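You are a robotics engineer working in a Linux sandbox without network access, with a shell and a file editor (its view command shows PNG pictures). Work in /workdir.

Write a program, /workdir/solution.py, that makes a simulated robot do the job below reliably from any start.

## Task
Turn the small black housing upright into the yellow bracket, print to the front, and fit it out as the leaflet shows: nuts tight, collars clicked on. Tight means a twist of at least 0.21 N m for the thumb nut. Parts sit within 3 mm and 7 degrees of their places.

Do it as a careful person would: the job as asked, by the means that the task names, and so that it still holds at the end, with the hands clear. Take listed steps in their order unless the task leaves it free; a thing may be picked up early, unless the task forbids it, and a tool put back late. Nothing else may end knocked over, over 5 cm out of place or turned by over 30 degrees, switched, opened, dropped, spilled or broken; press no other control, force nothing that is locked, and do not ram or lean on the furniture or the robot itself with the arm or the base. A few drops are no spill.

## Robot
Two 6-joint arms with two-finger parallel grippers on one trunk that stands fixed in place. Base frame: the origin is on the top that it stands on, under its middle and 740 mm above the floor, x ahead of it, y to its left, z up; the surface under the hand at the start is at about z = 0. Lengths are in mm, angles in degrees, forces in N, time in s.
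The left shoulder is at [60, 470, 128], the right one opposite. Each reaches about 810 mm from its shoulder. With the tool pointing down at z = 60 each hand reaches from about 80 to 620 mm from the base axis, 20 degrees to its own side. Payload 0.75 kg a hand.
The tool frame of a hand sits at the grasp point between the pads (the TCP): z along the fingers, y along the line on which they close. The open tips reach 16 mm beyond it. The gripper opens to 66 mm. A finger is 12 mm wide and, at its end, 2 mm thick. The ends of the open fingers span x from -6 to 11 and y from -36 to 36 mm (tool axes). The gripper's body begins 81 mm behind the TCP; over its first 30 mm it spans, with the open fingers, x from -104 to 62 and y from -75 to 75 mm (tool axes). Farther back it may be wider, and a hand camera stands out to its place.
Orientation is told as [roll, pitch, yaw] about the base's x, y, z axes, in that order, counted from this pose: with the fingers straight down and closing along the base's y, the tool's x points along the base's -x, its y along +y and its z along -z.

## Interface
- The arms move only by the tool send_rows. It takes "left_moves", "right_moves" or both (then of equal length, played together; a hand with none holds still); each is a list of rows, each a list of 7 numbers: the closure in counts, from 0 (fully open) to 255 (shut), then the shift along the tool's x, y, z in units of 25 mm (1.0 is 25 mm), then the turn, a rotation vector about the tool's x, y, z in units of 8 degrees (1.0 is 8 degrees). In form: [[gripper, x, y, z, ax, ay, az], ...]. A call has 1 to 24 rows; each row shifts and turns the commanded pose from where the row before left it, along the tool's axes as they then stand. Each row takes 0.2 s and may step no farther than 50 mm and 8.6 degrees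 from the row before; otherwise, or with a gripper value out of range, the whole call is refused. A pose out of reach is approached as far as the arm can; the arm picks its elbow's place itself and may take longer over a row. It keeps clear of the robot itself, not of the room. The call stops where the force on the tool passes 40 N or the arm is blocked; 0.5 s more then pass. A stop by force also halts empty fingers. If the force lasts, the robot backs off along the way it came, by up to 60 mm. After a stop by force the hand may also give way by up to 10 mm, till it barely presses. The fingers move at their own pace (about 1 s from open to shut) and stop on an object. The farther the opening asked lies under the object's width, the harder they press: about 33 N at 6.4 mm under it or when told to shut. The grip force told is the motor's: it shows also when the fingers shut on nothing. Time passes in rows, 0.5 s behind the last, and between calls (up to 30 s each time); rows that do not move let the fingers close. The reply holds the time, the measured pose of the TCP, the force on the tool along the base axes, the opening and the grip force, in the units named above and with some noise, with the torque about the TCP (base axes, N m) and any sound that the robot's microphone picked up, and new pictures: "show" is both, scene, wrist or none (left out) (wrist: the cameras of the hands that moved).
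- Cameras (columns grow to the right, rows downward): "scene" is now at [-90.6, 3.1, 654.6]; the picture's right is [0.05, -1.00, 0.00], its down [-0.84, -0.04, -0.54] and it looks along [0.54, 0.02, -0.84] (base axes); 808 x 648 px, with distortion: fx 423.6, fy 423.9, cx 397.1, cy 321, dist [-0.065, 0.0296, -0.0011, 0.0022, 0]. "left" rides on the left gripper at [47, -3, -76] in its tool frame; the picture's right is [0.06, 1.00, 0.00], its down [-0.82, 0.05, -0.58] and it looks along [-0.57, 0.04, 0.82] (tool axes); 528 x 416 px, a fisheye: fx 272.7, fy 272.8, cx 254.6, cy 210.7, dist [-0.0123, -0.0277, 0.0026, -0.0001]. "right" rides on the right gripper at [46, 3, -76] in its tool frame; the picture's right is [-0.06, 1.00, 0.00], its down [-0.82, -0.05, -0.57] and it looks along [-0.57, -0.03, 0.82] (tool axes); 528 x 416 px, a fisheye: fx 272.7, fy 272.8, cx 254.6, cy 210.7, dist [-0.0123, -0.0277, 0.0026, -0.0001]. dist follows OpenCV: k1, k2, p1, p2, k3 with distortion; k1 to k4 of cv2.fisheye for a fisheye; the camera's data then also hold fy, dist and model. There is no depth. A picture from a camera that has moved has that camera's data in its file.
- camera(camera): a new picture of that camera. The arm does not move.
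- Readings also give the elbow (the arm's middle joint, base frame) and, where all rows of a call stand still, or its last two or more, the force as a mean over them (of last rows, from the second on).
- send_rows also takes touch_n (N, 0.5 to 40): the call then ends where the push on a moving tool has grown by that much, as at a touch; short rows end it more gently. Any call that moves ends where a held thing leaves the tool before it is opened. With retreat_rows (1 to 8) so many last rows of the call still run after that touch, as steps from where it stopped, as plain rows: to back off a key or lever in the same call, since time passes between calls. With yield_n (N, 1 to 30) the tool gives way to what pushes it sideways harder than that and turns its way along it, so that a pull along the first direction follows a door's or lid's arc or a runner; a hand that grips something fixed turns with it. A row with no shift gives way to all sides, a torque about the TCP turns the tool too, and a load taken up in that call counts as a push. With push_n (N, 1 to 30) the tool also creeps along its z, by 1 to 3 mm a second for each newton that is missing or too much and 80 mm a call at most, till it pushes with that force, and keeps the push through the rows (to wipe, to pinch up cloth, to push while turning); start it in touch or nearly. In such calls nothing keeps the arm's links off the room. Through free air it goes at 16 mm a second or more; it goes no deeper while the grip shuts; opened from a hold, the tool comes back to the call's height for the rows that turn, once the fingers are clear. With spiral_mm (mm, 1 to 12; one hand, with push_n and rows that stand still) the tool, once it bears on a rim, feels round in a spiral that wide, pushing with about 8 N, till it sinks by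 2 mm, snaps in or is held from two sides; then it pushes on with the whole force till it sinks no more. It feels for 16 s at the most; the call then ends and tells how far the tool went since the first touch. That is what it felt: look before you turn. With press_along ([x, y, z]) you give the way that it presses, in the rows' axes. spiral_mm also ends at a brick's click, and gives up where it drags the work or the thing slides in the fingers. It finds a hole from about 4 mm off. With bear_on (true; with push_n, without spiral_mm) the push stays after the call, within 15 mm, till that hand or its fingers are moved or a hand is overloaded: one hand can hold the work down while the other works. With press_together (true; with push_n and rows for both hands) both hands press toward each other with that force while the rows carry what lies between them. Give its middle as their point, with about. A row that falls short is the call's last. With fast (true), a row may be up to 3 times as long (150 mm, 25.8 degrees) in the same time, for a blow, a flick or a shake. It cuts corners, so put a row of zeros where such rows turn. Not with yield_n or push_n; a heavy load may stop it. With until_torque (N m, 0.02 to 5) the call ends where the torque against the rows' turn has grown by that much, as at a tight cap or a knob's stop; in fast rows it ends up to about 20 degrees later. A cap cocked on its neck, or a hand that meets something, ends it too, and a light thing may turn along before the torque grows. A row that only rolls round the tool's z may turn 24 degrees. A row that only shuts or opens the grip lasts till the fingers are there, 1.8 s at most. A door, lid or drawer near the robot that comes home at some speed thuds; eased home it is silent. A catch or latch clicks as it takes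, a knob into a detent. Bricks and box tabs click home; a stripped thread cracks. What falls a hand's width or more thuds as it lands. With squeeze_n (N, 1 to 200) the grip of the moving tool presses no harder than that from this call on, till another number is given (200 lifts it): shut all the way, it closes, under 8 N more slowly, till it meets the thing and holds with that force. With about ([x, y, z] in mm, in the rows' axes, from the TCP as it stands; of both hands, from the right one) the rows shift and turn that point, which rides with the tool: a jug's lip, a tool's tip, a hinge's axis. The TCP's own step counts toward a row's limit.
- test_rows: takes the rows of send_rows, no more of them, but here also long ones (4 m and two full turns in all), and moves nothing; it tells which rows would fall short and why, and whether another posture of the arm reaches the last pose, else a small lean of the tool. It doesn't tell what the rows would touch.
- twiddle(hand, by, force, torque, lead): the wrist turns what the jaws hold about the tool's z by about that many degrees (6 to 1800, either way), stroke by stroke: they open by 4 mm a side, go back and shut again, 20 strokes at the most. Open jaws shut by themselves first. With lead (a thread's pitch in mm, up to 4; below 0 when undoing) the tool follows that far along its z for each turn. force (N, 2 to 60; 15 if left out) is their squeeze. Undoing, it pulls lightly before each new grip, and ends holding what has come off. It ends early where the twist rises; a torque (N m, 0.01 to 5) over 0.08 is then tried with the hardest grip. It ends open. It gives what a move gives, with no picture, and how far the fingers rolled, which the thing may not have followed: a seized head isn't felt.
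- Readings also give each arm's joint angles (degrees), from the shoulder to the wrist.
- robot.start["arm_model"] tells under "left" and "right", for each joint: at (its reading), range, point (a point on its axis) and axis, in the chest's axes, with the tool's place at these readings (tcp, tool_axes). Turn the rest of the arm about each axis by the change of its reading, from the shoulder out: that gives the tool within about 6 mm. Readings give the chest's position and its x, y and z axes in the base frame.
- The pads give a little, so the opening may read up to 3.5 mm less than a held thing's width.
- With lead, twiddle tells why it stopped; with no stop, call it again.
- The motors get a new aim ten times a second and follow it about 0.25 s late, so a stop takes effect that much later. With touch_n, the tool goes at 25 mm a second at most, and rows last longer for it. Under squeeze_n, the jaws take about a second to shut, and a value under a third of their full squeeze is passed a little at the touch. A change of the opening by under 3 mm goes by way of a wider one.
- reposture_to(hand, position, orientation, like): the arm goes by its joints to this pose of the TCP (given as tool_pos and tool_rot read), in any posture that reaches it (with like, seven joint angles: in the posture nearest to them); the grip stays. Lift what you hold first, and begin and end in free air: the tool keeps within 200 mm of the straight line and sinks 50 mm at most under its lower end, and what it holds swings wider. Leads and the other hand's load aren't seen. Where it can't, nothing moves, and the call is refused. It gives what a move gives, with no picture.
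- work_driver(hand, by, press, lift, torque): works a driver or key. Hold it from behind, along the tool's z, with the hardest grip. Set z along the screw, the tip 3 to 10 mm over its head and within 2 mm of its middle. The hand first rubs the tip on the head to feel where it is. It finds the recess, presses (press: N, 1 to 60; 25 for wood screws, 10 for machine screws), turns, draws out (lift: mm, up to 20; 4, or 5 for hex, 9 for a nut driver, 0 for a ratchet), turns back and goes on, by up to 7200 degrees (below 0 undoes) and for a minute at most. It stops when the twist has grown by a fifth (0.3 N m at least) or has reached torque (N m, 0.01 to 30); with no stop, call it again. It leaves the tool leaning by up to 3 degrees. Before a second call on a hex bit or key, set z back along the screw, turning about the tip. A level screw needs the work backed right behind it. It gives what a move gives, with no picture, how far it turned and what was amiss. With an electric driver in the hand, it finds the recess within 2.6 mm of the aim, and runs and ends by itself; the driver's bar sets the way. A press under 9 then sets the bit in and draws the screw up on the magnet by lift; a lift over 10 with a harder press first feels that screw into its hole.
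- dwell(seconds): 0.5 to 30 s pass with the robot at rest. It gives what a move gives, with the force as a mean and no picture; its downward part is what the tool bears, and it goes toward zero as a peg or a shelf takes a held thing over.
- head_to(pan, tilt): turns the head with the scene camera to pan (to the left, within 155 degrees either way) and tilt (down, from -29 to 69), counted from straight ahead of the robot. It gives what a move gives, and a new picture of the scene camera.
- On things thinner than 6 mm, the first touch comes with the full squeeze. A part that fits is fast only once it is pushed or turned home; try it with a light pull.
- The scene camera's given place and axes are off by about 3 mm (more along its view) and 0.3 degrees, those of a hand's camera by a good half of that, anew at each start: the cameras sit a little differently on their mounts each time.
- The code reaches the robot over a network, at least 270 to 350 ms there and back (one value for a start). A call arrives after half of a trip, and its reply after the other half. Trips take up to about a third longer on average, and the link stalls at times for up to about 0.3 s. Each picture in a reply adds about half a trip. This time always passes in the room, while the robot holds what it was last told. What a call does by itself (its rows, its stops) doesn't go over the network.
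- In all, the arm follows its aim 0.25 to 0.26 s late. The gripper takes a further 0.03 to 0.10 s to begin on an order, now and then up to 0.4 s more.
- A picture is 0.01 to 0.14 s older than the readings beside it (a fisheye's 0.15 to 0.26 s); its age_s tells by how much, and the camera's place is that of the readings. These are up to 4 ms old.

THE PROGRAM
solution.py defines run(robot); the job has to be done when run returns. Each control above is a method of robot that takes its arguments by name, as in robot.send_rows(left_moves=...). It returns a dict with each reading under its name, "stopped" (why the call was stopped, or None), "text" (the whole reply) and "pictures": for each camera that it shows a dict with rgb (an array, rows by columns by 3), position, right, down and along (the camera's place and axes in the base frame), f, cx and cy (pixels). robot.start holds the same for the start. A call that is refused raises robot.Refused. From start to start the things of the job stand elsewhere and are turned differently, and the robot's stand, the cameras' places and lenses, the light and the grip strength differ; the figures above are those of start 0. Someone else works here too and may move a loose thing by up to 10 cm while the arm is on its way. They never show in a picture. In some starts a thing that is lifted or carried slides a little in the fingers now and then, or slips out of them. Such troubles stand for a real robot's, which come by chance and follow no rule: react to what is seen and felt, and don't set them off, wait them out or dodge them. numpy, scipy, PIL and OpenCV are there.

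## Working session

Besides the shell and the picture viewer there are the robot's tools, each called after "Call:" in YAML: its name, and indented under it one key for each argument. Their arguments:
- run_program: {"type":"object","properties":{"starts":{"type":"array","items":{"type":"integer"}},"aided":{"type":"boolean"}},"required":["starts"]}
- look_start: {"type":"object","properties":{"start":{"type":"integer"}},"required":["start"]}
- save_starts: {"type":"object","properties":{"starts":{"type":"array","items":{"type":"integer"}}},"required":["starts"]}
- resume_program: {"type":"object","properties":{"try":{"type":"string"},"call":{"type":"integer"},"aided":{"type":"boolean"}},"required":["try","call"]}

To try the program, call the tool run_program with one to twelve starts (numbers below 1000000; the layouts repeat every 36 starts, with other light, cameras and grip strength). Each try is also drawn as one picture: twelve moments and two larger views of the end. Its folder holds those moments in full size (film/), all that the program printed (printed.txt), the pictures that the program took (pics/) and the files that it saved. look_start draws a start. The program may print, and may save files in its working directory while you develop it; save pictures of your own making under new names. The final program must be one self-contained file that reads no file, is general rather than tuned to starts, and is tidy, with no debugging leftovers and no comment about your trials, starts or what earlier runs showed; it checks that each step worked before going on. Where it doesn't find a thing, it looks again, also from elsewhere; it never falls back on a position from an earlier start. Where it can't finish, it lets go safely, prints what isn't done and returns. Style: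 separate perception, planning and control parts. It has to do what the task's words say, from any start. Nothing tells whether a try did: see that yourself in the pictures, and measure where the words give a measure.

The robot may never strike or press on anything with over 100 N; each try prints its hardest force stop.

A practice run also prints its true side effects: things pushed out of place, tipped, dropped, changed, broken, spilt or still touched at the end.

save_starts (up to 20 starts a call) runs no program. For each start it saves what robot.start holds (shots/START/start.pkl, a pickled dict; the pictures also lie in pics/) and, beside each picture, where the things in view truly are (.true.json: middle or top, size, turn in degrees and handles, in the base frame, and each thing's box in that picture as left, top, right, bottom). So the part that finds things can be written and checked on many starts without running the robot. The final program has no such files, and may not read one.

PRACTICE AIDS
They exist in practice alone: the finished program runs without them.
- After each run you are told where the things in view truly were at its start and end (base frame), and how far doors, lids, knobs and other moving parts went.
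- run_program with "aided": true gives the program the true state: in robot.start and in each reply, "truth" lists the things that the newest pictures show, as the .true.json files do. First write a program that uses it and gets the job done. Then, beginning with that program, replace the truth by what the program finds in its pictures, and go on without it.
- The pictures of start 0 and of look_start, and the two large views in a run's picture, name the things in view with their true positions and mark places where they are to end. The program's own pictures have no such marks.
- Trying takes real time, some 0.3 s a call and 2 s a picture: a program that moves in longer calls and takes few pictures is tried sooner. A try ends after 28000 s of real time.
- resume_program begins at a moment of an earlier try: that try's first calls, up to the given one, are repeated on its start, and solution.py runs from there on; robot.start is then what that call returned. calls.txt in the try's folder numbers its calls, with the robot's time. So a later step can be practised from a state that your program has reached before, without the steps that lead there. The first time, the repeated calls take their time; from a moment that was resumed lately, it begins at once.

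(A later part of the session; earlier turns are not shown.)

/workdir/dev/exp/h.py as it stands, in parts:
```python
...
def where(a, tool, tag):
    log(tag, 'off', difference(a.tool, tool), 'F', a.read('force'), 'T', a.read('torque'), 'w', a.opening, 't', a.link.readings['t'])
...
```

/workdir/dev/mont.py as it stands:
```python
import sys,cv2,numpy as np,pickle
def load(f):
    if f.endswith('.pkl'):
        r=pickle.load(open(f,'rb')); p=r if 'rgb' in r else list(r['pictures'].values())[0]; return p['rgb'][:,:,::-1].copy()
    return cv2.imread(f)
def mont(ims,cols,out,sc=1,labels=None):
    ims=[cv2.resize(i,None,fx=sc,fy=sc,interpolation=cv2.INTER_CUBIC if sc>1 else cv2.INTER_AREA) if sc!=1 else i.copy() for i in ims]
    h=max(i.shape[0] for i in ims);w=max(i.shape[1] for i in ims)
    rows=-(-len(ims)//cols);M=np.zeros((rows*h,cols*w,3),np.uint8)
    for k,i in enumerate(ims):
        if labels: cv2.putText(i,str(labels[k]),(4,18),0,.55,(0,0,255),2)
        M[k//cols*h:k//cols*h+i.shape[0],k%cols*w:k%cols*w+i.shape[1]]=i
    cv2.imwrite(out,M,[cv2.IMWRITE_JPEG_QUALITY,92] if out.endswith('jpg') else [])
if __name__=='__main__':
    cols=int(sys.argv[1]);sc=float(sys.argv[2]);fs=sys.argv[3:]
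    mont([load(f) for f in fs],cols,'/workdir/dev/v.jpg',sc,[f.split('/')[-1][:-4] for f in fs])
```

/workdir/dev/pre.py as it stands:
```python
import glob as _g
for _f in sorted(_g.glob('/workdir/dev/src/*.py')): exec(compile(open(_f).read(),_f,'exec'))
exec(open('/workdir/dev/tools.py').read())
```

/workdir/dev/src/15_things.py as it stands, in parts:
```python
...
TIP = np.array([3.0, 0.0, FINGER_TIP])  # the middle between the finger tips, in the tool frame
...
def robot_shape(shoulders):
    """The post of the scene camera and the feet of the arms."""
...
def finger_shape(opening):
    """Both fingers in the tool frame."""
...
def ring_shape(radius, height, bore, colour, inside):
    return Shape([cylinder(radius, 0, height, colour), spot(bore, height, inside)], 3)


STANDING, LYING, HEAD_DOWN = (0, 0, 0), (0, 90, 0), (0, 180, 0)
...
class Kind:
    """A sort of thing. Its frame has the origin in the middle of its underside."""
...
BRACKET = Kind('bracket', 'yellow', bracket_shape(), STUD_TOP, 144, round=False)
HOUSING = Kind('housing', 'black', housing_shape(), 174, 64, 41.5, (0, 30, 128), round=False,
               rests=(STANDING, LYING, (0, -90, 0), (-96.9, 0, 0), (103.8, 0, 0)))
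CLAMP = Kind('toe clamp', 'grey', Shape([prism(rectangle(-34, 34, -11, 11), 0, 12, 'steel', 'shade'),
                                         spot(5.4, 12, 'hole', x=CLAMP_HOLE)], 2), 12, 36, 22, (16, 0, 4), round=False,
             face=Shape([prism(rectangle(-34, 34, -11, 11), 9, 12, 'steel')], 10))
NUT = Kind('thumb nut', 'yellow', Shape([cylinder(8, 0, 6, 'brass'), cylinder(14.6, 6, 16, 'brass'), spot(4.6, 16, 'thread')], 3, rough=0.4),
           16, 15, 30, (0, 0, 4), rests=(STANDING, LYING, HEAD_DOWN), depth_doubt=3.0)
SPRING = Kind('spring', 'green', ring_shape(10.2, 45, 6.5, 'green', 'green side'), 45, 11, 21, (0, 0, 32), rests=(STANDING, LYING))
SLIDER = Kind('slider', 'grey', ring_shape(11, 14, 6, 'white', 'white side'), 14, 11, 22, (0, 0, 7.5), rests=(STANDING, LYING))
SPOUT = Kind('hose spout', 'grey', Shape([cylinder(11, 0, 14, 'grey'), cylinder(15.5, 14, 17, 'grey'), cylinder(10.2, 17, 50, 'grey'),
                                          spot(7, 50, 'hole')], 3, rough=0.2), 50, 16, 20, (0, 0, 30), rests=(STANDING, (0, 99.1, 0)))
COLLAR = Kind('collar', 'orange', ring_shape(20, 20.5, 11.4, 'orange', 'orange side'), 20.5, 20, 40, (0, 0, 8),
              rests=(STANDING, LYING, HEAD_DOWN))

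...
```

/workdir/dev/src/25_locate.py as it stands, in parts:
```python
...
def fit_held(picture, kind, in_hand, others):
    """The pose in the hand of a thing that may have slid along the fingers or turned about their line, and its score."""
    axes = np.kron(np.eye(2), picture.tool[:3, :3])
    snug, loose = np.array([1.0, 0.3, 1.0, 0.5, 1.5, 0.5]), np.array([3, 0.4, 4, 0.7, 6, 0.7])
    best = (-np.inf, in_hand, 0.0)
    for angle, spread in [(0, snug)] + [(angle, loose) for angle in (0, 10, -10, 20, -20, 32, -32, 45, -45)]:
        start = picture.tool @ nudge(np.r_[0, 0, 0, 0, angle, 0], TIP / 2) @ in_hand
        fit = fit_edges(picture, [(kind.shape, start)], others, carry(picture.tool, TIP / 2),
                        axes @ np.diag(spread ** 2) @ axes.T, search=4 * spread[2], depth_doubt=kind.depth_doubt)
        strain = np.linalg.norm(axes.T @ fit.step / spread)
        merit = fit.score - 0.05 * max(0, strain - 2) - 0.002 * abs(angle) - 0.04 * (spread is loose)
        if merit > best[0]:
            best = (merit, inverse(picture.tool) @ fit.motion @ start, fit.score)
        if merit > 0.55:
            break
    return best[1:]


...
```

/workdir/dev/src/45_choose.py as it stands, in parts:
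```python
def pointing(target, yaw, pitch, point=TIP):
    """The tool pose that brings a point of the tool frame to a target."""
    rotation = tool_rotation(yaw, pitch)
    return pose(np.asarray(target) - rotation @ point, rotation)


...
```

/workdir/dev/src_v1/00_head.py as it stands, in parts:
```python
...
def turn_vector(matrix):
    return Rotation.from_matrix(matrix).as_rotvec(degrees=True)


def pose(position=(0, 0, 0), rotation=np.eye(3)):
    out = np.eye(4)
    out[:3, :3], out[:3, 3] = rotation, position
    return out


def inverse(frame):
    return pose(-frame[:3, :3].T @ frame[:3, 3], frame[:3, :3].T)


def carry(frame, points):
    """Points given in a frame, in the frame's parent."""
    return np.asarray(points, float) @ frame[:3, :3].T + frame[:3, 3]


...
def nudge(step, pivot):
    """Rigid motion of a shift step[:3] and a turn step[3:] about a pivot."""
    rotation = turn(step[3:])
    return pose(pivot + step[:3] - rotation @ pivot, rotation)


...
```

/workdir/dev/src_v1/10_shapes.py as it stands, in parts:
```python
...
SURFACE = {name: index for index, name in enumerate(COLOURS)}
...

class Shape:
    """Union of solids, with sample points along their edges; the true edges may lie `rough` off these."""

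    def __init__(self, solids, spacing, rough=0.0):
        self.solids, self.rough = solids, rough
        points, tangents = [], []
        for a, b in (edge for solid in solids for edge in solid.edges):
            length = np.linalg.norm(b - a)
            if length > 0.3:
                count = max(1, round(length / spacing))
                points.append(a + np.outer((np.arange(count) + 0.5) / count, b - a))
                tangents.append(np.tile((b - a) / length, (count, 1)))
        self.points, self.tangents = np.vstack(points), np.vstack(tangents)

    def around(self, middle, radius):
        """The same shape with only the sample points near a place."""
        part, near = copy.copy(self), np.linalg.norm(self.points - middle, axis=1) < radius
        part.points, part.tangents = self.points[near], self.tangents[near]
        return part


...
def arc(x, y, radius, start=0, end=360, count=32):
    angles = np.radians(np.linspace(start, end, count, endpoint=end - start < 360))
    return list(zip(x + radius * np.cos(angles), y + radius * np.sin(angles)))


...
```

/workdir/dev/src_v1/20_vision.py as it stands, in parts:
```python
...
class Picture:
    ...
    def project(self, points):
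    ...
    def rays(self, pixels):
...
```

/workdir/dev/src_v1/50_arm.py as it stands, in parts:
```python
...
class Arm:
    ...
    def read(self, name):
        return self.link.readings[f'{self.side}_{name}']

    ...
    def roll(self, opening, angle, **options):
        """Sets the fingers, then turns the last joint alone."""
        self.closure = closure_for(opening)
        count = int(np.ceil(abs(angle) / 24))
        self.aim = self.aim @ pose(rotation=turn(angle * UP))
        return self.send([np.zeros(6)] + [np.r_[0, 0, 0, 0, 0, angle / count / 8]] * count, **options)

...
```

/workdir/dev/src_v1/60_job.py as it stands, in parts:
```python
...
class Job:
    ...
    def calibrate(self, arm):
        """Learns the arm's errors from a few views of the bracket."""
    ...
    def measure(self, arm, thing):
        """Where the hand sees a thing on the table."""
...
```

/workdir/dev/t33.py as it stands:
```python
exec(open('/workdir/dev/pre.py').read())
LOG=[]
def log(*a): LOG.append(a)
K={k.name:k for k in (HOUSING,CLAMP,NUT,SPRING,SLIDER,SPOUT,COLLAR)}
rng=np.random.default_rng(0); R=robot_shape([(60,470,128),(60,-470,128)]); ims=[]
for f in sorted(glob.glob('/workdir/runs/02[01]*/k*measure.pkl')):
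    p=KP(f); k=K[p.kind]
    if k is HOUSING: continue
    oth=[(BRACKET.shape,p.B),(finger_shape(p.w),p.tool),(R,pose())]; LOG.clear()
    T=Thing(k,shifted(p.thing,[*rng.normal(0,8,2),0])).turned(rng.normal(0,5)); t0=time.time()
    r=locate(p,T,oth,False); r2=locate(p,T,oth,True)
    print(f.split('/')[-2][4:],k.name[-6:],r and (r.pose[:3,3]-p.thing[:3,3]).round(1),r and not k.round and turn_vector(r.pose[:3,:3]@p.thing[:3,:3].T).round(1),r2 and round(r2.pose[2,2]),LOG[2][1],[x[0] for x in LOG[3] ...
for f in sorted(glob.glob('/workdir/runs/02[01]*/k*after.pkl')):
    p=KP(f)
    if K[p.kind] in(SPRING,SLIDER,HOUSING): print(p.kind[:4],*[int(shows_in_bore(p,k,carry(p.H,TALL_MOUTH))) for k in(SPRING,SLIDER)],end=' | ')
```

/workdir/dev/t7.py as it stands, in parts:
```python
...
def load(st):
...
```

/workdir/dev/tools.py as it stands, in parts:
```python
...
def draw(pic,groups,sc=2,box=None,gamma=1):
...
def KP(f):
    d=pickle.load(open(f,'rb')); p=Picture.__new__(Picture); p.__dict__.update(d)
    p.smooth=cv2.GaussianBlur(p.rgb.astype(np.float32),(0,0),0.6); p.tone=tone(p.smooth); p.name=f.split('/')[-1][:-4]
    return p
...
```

```bash
cd /workdir/dev; sed -n '/PLAN tall collar/,$p' ../runs/021_start3/log.txt | grep -v "lower" | cut -c1-200 | tail -32; ls ../runs/021_start3/k03*; python3 mont.py 3 1 ../runs/021_start3/k0307* ../runs/021_start3/k0317* ../runs/021_start3/k0320* ../runs/021_start3/k0324* ../runs/021_start3/k037* ../runs/021_start3/k04*
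```

```text
[411] feel 7 [-0.2  2.4 24. ] F [1.8, 4.2, 0.4]
[413] feel 8 [-0.9 -2.1 27.3] F [0.7, 4.8, 1.5]
[414] feel 8 [-0.9 -1.9 23.1] F [0.4, 3.9, 1.3]
[415] feel 8 [-0.8 -2.2 19.3] F [1.0, 5.1, 0.9]
[416] feel 8 [-1.2 -2.1 16.2] F [1.7, 3.6, 0.7]
[417] feel 8 [-0.9 -1.4 12.7] F [-0.6, -3.3, 1.0]
[418] feel 8 [-0.4 -1.9  6.3] F [-0.7, 1.3, 1.0]
[419] feel 8 [-0.1 -1.2  4.7] F [-1.3, 2.5, 4.6]
[420] INSERTED again tall collar True
[421]     send_rows {'push_n': 2.5, 'press_along': [-0.6585974664079587, -0.00794565988339891, 0.7524534827682273]} 
[422] collar 0 [-0.1  0.8  3.8] [-0.7, 1.2, 3.4] None
[423] collar 1 [-0.   0.6  3.7] [-1.2, 2.8, 5.5] None
[424] collar 2 [-0.   0.9  2.9] [-1.4, 3.6, 8.4] None
[425] collar 3 [0.3 1.1 2.3] [-1.5, 1.3, 10.6] None
[426]     send_rows {}  heard: snap
[426] collar 4 [0.4 0.8 0.2] [-0.5, 2.3, 6.0] None
[427] collar 5 [ 0.8  1.4 -0.2] [-0.9, 3.0, 10.6] None
[428] collar 6 [ 1.5  1.7 -0.5] [-1.1, 0.9, 12.8] None
[429] collar 7 [ 2.   1.9 -0.6] [-1.3, 1.0, 15.6] None
[430] collar 8 [ 2.2  1.9 -1.2] [-0.1, 1.4, 14.7] None
[431] collar 9 [ 2.5  2.1 -1.5] [-1.6, 0.8, 16.2] None
[432] collar 10 [ 3.   2.2 -1.9] [-1.8, 0.2, 19.0] None
[433] collar 11 [ 3.5  2.3 -1.9] [-0.9, 1.1, 20.5] None
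[434] collar 12 [ 4.2  2.6 -2. ] [-2.1, 0.0, 22.6] None
[435] collar 13 [ 4.6  2.7 -2. ] [-2.1, -2.7, 24.1] None
[436] collar 14 [ 5.2  2.7 -1.9] [-2.7, -2.6, 27.6] None
[437] collar 15 [ 6.1  2.9 -1.9] [-2.8, -4.2, 28.0] None
[440] localise 0.94 50 [ 0.6 -0.1  0.1 -0.  -0.1 -0.2]
[440] load 0.57 [1.8 0.2 0.8] [ 0.  -0.7  0.1]
[445] localise 0.91 133 [ 0.3  0.3  0.6 -0.3  0.1 -0.2]
[448] TRUTH [('ousing', [255.0, 1.0, 99.0], -90.0, 0), ('spring', [254.0, 31.0, 135.0], -16.0, 0), ('slider', [254.0, 30.0, 164.0], -95.0, 0), (' spout', [255.0, 30.0, 197.0], 5.0, 0), (' spout', [254
[448] CHECKPOINT tall_collar
../runs/021_start3/k0302_after.pkl
../runs/021_start3/k0304_scene.pkl
../runs/021_start3/k0307_measure.pkl
../runs/021_start3/k0317_load.pkl
../runs/021_start3/k0320_load.pkl
../runs/021_start3/k0324_load.pkl
../runs/021_start3/k0377_load.pkl
../runs/021_start3/k0381_load.pkl
```

View /workdir/dev/v.jpg

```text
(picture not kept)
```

```bash
cd /workdir/dev; python3 - <<'E'
import re
p='src/10_shapes.py'; s=open(p).read()
s=s.replace('''class Shape:
    """Union''','''class Tube(Solid):
    """Upright cylinder with a bore through it."""

    def __init__(self, radius, bore, low, high, colour):
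        outer, inner = ([np.array([(x, y, z) for x, y in arc(0, 0, r)]) for z in (low, high)] for r in (radius, bore))
        super().__init__(*outer, colour)
        self.bore, self.ends, self.wall = bore, (low, high), SURFACE[colour + ' side']
        self.surfaces[self.normals[:, 2] < -0.6] = SURFACE[colour]
        self.edges += [(a, b) for ring in inner for a, b in zip(ring, np.roll(ring, 1, 0))]

    def cast(self, origin, rays):
        index, depth, surface = super().cast(origin, rays)
        entry, across = origin + depth[:, None] * rays[index], rays[index, :2]
        a, b, c = (across ** 2).sum(1) + 1e-12, (entry[:, :2] * across).sum(1), (entry[:, :2] ** 2).sum(1) - self.bore ** 2
        run = (c < 0) * (np.sqrt(np.abs(b * b - a * c)) - b) / a
        height = entry[:, 2] + run * rays[index, 2]
        hit = (c >= 0) | (self.ends[0] < height) & (height < self.ends[1])
        return index[hit], (depth + run)[hit], np.where(c < 0, self.wall, surface)[hit]


class Shape:
    """Union''')
open(p,'w').write(s)
E
cat > t34.py <<'E'
exec(open('/workdir/dev/pre.py').read())
def log(*a): pass
R=robot_shape([(60,470,128),(60,-470,128)]); views=[]
for f in sorted(glob.glob('/workdir/runs/02[01]*/k*measure.pkl')+glob.glob('/workdir/runs/02[01]*/k*load.pkl')):
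    d=pickle.load(open(f,'rb'))
    if d['kind']!='collar': continue
    p=KP(f); oth=[(BRACKET.shape,p.B),(finger_shape(p.w),p.tool),(R,pose())]
    if getattr(p,'H',None) is not None: oth.append((HOUSING.shape,p.H))
    views.append(dict(pic=p,frame=p.thing,others=oth,pivot=carry(p.thing,[0,0,10]),spread=[2,2,1.5,.3,.3,.01] if 'measure' in f else [2,2,2,8,8,.01],name=f[14:]))
def make(P,v=None): return Shape([Tube(P['r'],P['inner'],0,P['lip'],'orange'),Tube(P['r'],P['bore'],P['lip'],P['h'],'orange')],3)
P=calibrate(make,dict(r=20,inner=16,lip=18,bore=11.4,h=20.5),['r','lip','bore'],views)
ims=[]
for v in views:
    F=nudge(v['step'],v['pivot'])@v['frame']; print(v['name'],round(v['score'],2),v['step'])
    c=v['pic'].project(v['pivot']).astype(int); ims.append(draw(v['pic'],[([(make(P),F)],v['others'])],2,(c[0]-90,c[1]-90,c[0]+90,c[1]+90)))
mont(ims,6,'v.jpg',1)
E
python3 t34.py
```

```text
{'r': 20.04, 'inner': 16.0, 'lip': 18.63, 'bore': 11.13, 'h': 20.5}
sd {'r': 0.08, 'lip': 2.88, 'bore': 0.18}
021_start10/k0229_measure.pkl 0.79 [ 0.4   0.14 -0.66 -0.    0.01  0.  ]
021_start10/k0238_load.pkl 0.81 [ 0.34  0.46 -0.6  -0.03 -0.84  0.  ]
021_start10/k0242_load.pkl 0.75 [ 0.39  0.5  -0.71 -0.34 -0.99  0.  ]
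021_start10/k0274_load.pkl 0.42 [ 0.05  0.37 -0.39  1.17 -0.71 -0.  ]
021_start10/k0284_measure.pkl 1.0 [-0.1   0.71  0.99 -0.    0.02 -0.  ]
021_start10/k0294_load.pkl 0.96 [ 0.5   0.61 -1.3   0.84  1.61  0.  ]
021_start10/k0298_load.pkl 1.0 [ 0.23  0.38 -0.63  1.    2.69 -0.  ]
021_start10/k0329_load.pkl 0.63 [-0.53  0.05  1.3  -1.3   2.63 -0.  ]
021_start3/k0253_measure.pkl 0.95 [-0.04 -0.04  0.17  0.07 -0.1  -0.  ]
021_start3/k0262_load.pkl 0.68 [ 0.58  0.42 -0.81  0.63 -0.6   0.  ]
021_start3/k0266_load.pkl 0.76 [ 0.38  0.18 -0.64  1.39 -0.55  0.  ]
021_start3/k0297_load.pkl 0.2 [-0.88 -1.59  0.23  0.2   1.91  0.  ]
021_start3/k0307_measure.pkl 1.0 [ 0.05 -0.04  1.54 -0.   -0.   -0.  ]
021_start3/k0317_load.pkl 1.0 [ 0.14  0.49 -0.77  5.8  -2.54 -0.  ]
021_start3/k0320_load.pkl 0.88 [ 0.41  0.49 -0.69  5.61 -4.04  0.  ]
021_start3/k0324_load.pkl 0.81 [ 0.41 -0.03 -0.16 -0.92 -4.05  0.  ]
021_start3/k0377_load.pkl 0.9 [ 0.01  0.13 -0.12  1.12  0.44 -0.  ]
021_start3/k0381_load.pkl 0.86 [-0.19 -0.03  0.6   0.69  0.71 -0.  ]
021_start3/k0440_load.pkl 0.46 [-0.56 -0.01  1.37 -1.14  0.83  0.  ]
```

View /workdir/dev/v.jpg

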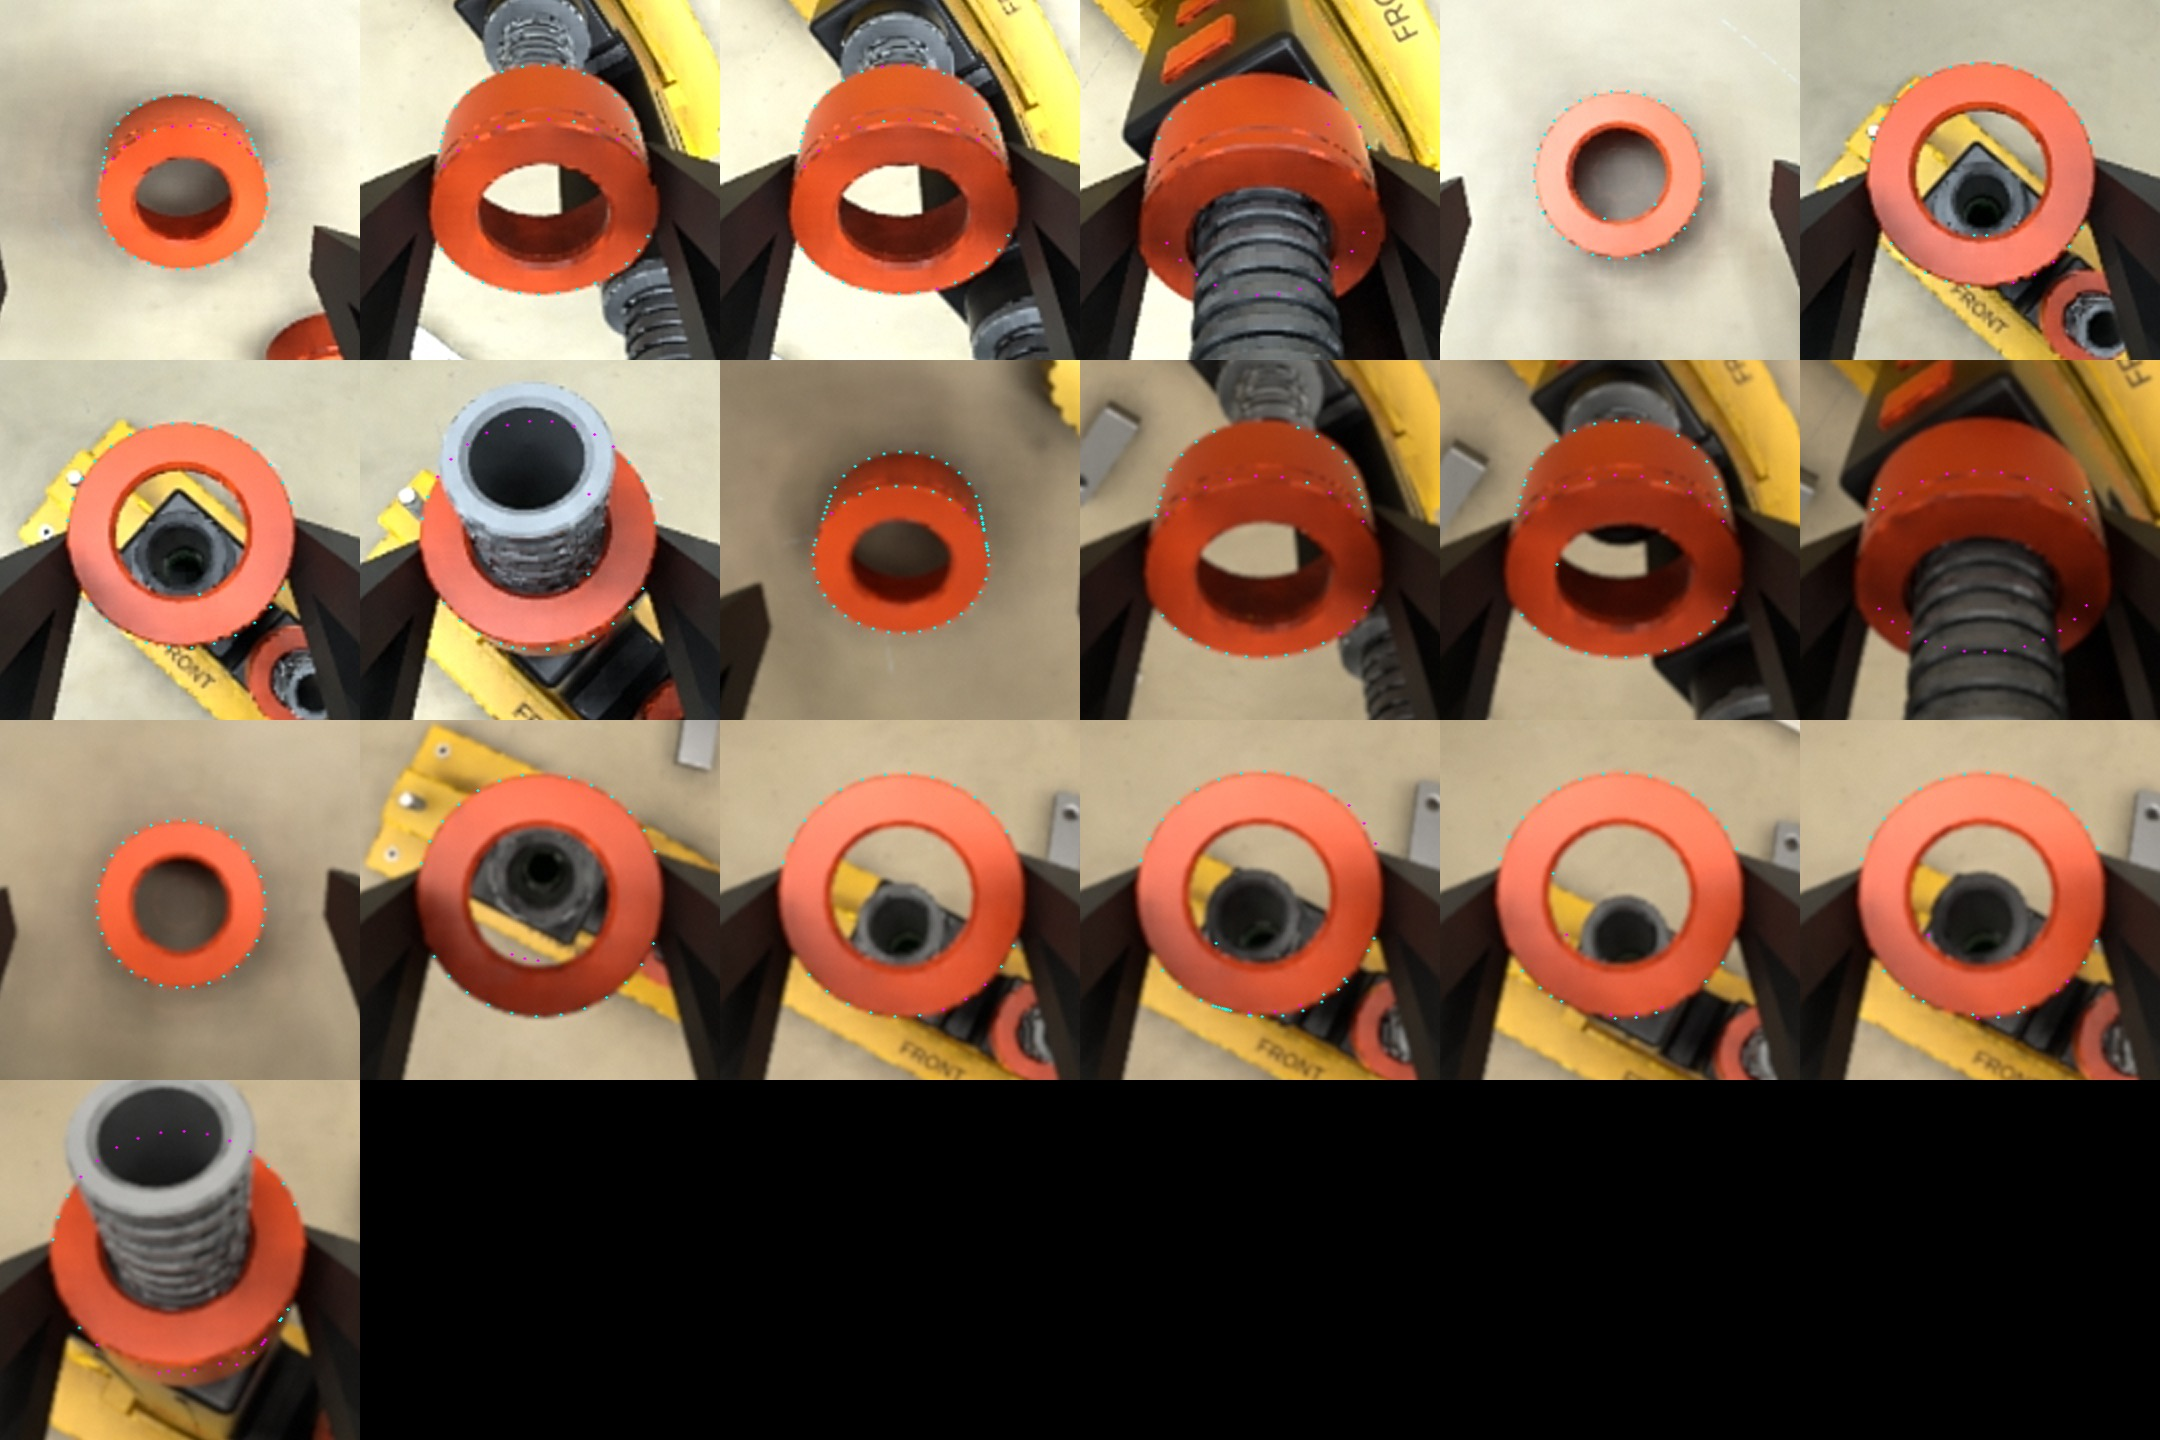

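```bash
cd /workdir/dev; python3 - <<'E'
p='src/10_shapes.py'; s=open(p).read()
s=s.replace('''for z in (low, high)] for r in (radius, bore))''','''for z in (low, high)]
                        for r in (radius, bore / np.cos(np.pi / 32)))''')
open(p,'w').write(s)
E
sed -i "s/^mont(ims,6,'v.jpg',1)/mont([ims[i] for i in (0,1,4,5,8,9,12,13)],4,'v.jpg',1)/" t34.py; python3 t34.py
```

```text
{'r': 19.92, 'inner': 16.0, 'lip': 16.92, 'bore': 11.56, 'h': 20.5}
sd {'r': 0.08, 'lip': 0.18, 'bore': 0.05}
021_start10/k0229_measure.pkl 0.78 [ 0.15 -0.05 -0.25  0.11 -0.14  0.  ]
021_start10/k0238_load.pkl 0.79 [ 0.25  0.32 -0.43 -0.07 -1.42  0.  ]
021_start10/k0242_load.pkl 0.73 [ 0.36  0.39 -0.61 -0.34 -1.39 -0.  ]
021_start10/k0274_load.pkl 0.37 [-0.3   0.09 -0.37 -0.09  0.3   0.  ]
021_start10/k0284_measure.pkl 0.73 [-0.13  0.64  1.65 -0.    0.02 -0.  ]
021_start10/k0294_load.pkl 0.71 [ 0.56  0.66 -0.65  0.38  1.6   0.  ]
021_start10/k0298_load.pkl 0.75 [ 0.68  0.62 -0.71 -0.27  0.91  0.  ]
021_start10/k0329_load.pkl 0.49 [-0.64 -0.29  1.44 -6.36  4.81  0.  ]
021_start3/k0253_measure.pkl 0.87 [-0.24 -0.26  0.5   0.17 -0.15 -0.  ]
021_start3/k0262_load.pkl 0.72 [ 0.34  0.26 -0.43  0.21 -1.76  0.  ]
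021_start3/k0266_load.pkl 0.77 [ 0.07  0.09 -0.3   1.06 -2.78 -0.  ]
021_start3/k0297_load.pkl 0.32 [-0.44 -0.2  -0.16 -5.83  5.71 -0.  ]
021_start3/k0307_measure.pkl 1.0 [ 0.   -0.03  2.28 -0.   -0.01 -0.  ]
021_start3/k0317_load.pkl 0.91 [ 0.23  0.54 -0.39  5.38 -3.58 -0.  ]
021_start3/k0320_load.pkl 0.87 [ 0.12  0.31  0.15  5.39 -3.27  0.  ]
021_start3/k0324_load.pkl 0.79 [ 0.55  0.76 -0.81  6.14 -5.66 -0.  ]
021_start3/k0377_load.pkl 0.89 [ 0.58  0.53 -0.47  4.45 -5.55  0.  ]
021_start3/k0381_load.pkl 0.88 [ 0.34  0.41  0.23  5.68 -4.4   0.  ]
021_start3/k0440_load.pkl 0.4 [-0.4   0.04  1.4  -4.62  3.46 -0.  ]
```

View /workdir/dev/v.jpg

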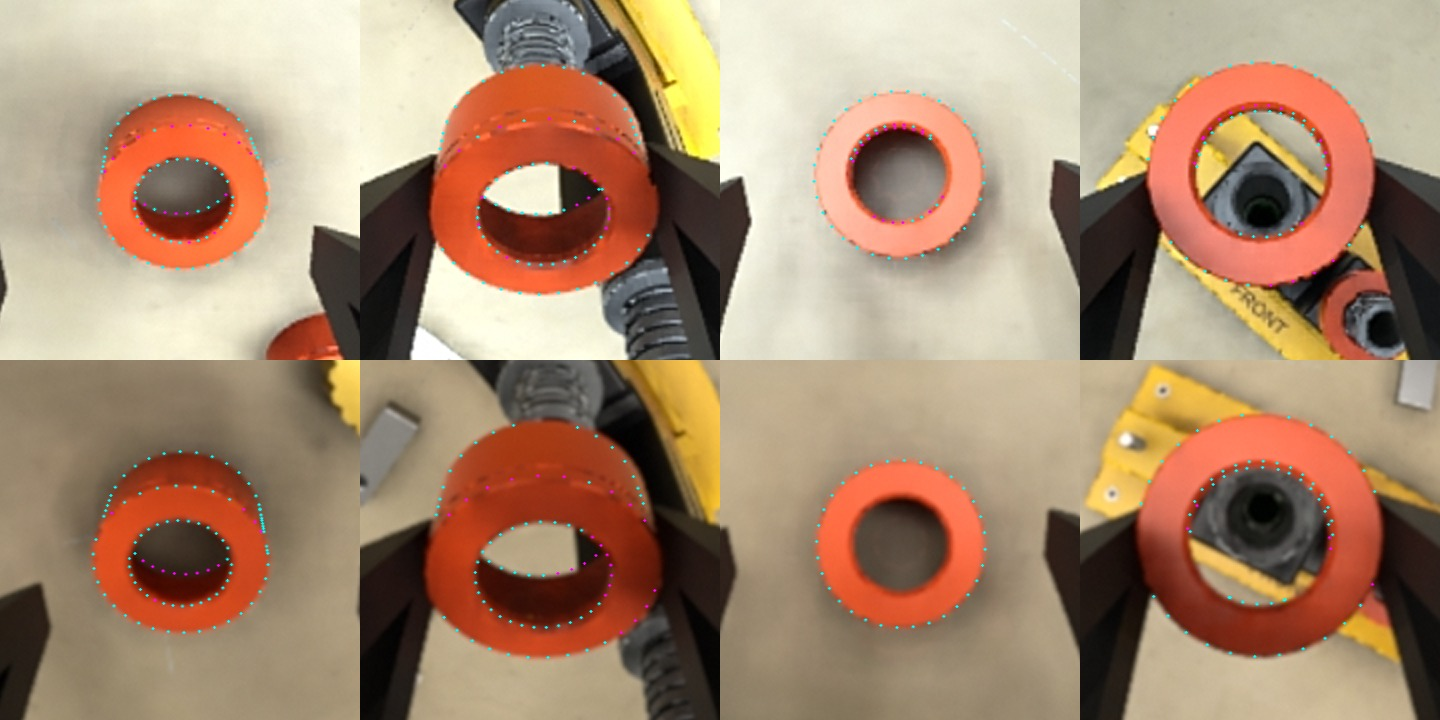

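```bash
cd /workdir/dev; python3 - <<'E'
p='src/15_things.py'; s=open(p).read()
s=s.replace('''COLLAR = Kind('collar', 'orange', ring_shape(20, 20.5, 11.4, 'orange', 'orange side'), 20.5, 20, 40, (0, 0, 8),
              rests=(STANDING, LYING, HEAD_DOWN))''','''COLLAR = Kind('collar', 'orange', Shape([Tube(20, 16, 0, 17, 'orange'), Tube(20, 11.55, 17, 20.5, 'orange')], 3), 20.5, 20, 40, (0, 0, 8),
              rests=(STANDING, LYING, HEAD_DOWN))''')
open(p,'w').write(s)
p='src/25_locate.py'; s=open(p).read()
s=s.replace("0.04 * (spread is loose)","0.1 * (spread is loose)")
open(p,'w').write(s)
E
cat > t35.py <<'E'
exec(open('/workdir/dev/pre.py').read())
def log(*a): pass
K={k.name:k for k in (HOUSING,CLAMP,NUT,SPRING,SLIDER,SPOUT,COLLAR)}
R=robot_shape([(60,470,128),(60,-470,128)])
for n in ('0317','0320','0324','0377'):
    p=KP(f'/workdir/runs/021_start3/k{n}_load.pkl'); oth=[(BRACKET.shape,p.B),(finger_shape(p.w),p.tool),(R,pose()),(HOUSING.shape,p.H)]
    nominal=inverse(pointing(COLLAR.grip,0,22))
    for a in (0,10,-10,20,-20):
        start=nudge(np.r_[0,0,0,0,a,0],TIP/2)@nominal
        ih,sc=fit_held(p,COLLAR,start,oth); print(n,a,round(sc,2),carry(ih,COLLAR.grip)-carry(nominal,COLLAR.grip),turn_vector(ih[:3,:3]@nominal[:3,:3].T)[1].round(1),end=' | ')
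    print()
E
python3 t35.py; python3 t33.py | cut -c1-170 | grep -E "collar|None"
```

```text
0317 0 0.93 [-1.82 -0.04 -3.48] -11.8 | 0317 10 0.93 [-1.82 -0.04 -3.48] -11.8 | 0317 -10 0.9 [-2.44 -0.14 -1.66] -10.6 | 0317 20 0.93 [-1.82 -0.04 -3.48] -11.8 | 0317 -20 0.91 [-1.77 -0.05 -3.65] -11.9 | 
0320 0 0.63 [-0.93 -0.06 -1.75] 0.1 | 0320 10 0.74 [ 0.39  0.07 -4.02] 2.9 | 0320 -10 0.76 [-2.35 -0.18 -1.63] -10.5 | 0320 20 0.74 [ 0.39  0.07 -4.02] 2.9 | 0320 -20 0.85 [-1.65 -0.09 -3.81] -12.0 | 
0324 0 0.8 [ 0.56  0.08 -3.76] 4.0 | 0324 10 0.8 [ 0.64  0.07 -3.87] 4.3 | 0324 -10 0.75 [-2.35 -0.17 -1.53] -10.6 | 0324 20 0.67 [ 1.41  0.17 -3.88] 9.5 | 0324 -20 0.85 [-1.69 -0.1  -3.66] -12.1 | 
0377 0 0.61 [-1.26 -0.19 -1.76] 0.7 | 0377 10 0.78 [ 0.43  0.05 -3.87] 2.2 | 0377 -10 0.74 [-2.09 -0.16 -1.37] -10.3 | 0377 20 0.78 [ 0.43  0.05 -3.87] 2.2 | 0377 -20 0.86 [-1.3  -0.04 -4.2 ] -11.8 | 
start10 collar [ 0.2 -0.  -0.2] False 1 [0.79, 0.78, 0.7, 0.78] [0.8, 0.76, 0.16, 0.36] 1.2
start10 collar None None None [0.33, 0.33, 0.32, 0.33] [] 0.6
start19  clamp None None None [0.43, 0.7] [0.09] 0.7
start3  spout None None 1 [0.2, 0.63, 0.45] [0.8] 0.7
start3 collar [-0.  -0.1  0.1] False 1 [0.81, 0.82, 0.74, 0.82] [0.83, 0.85, 0.21, 0.36] 1.2
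start3 collar [ 0.1 -0.   0.7] False 1 [0.71, 0.71, 0.53, 0.71] [1.0, 1.0, 0.33] 1.0
```

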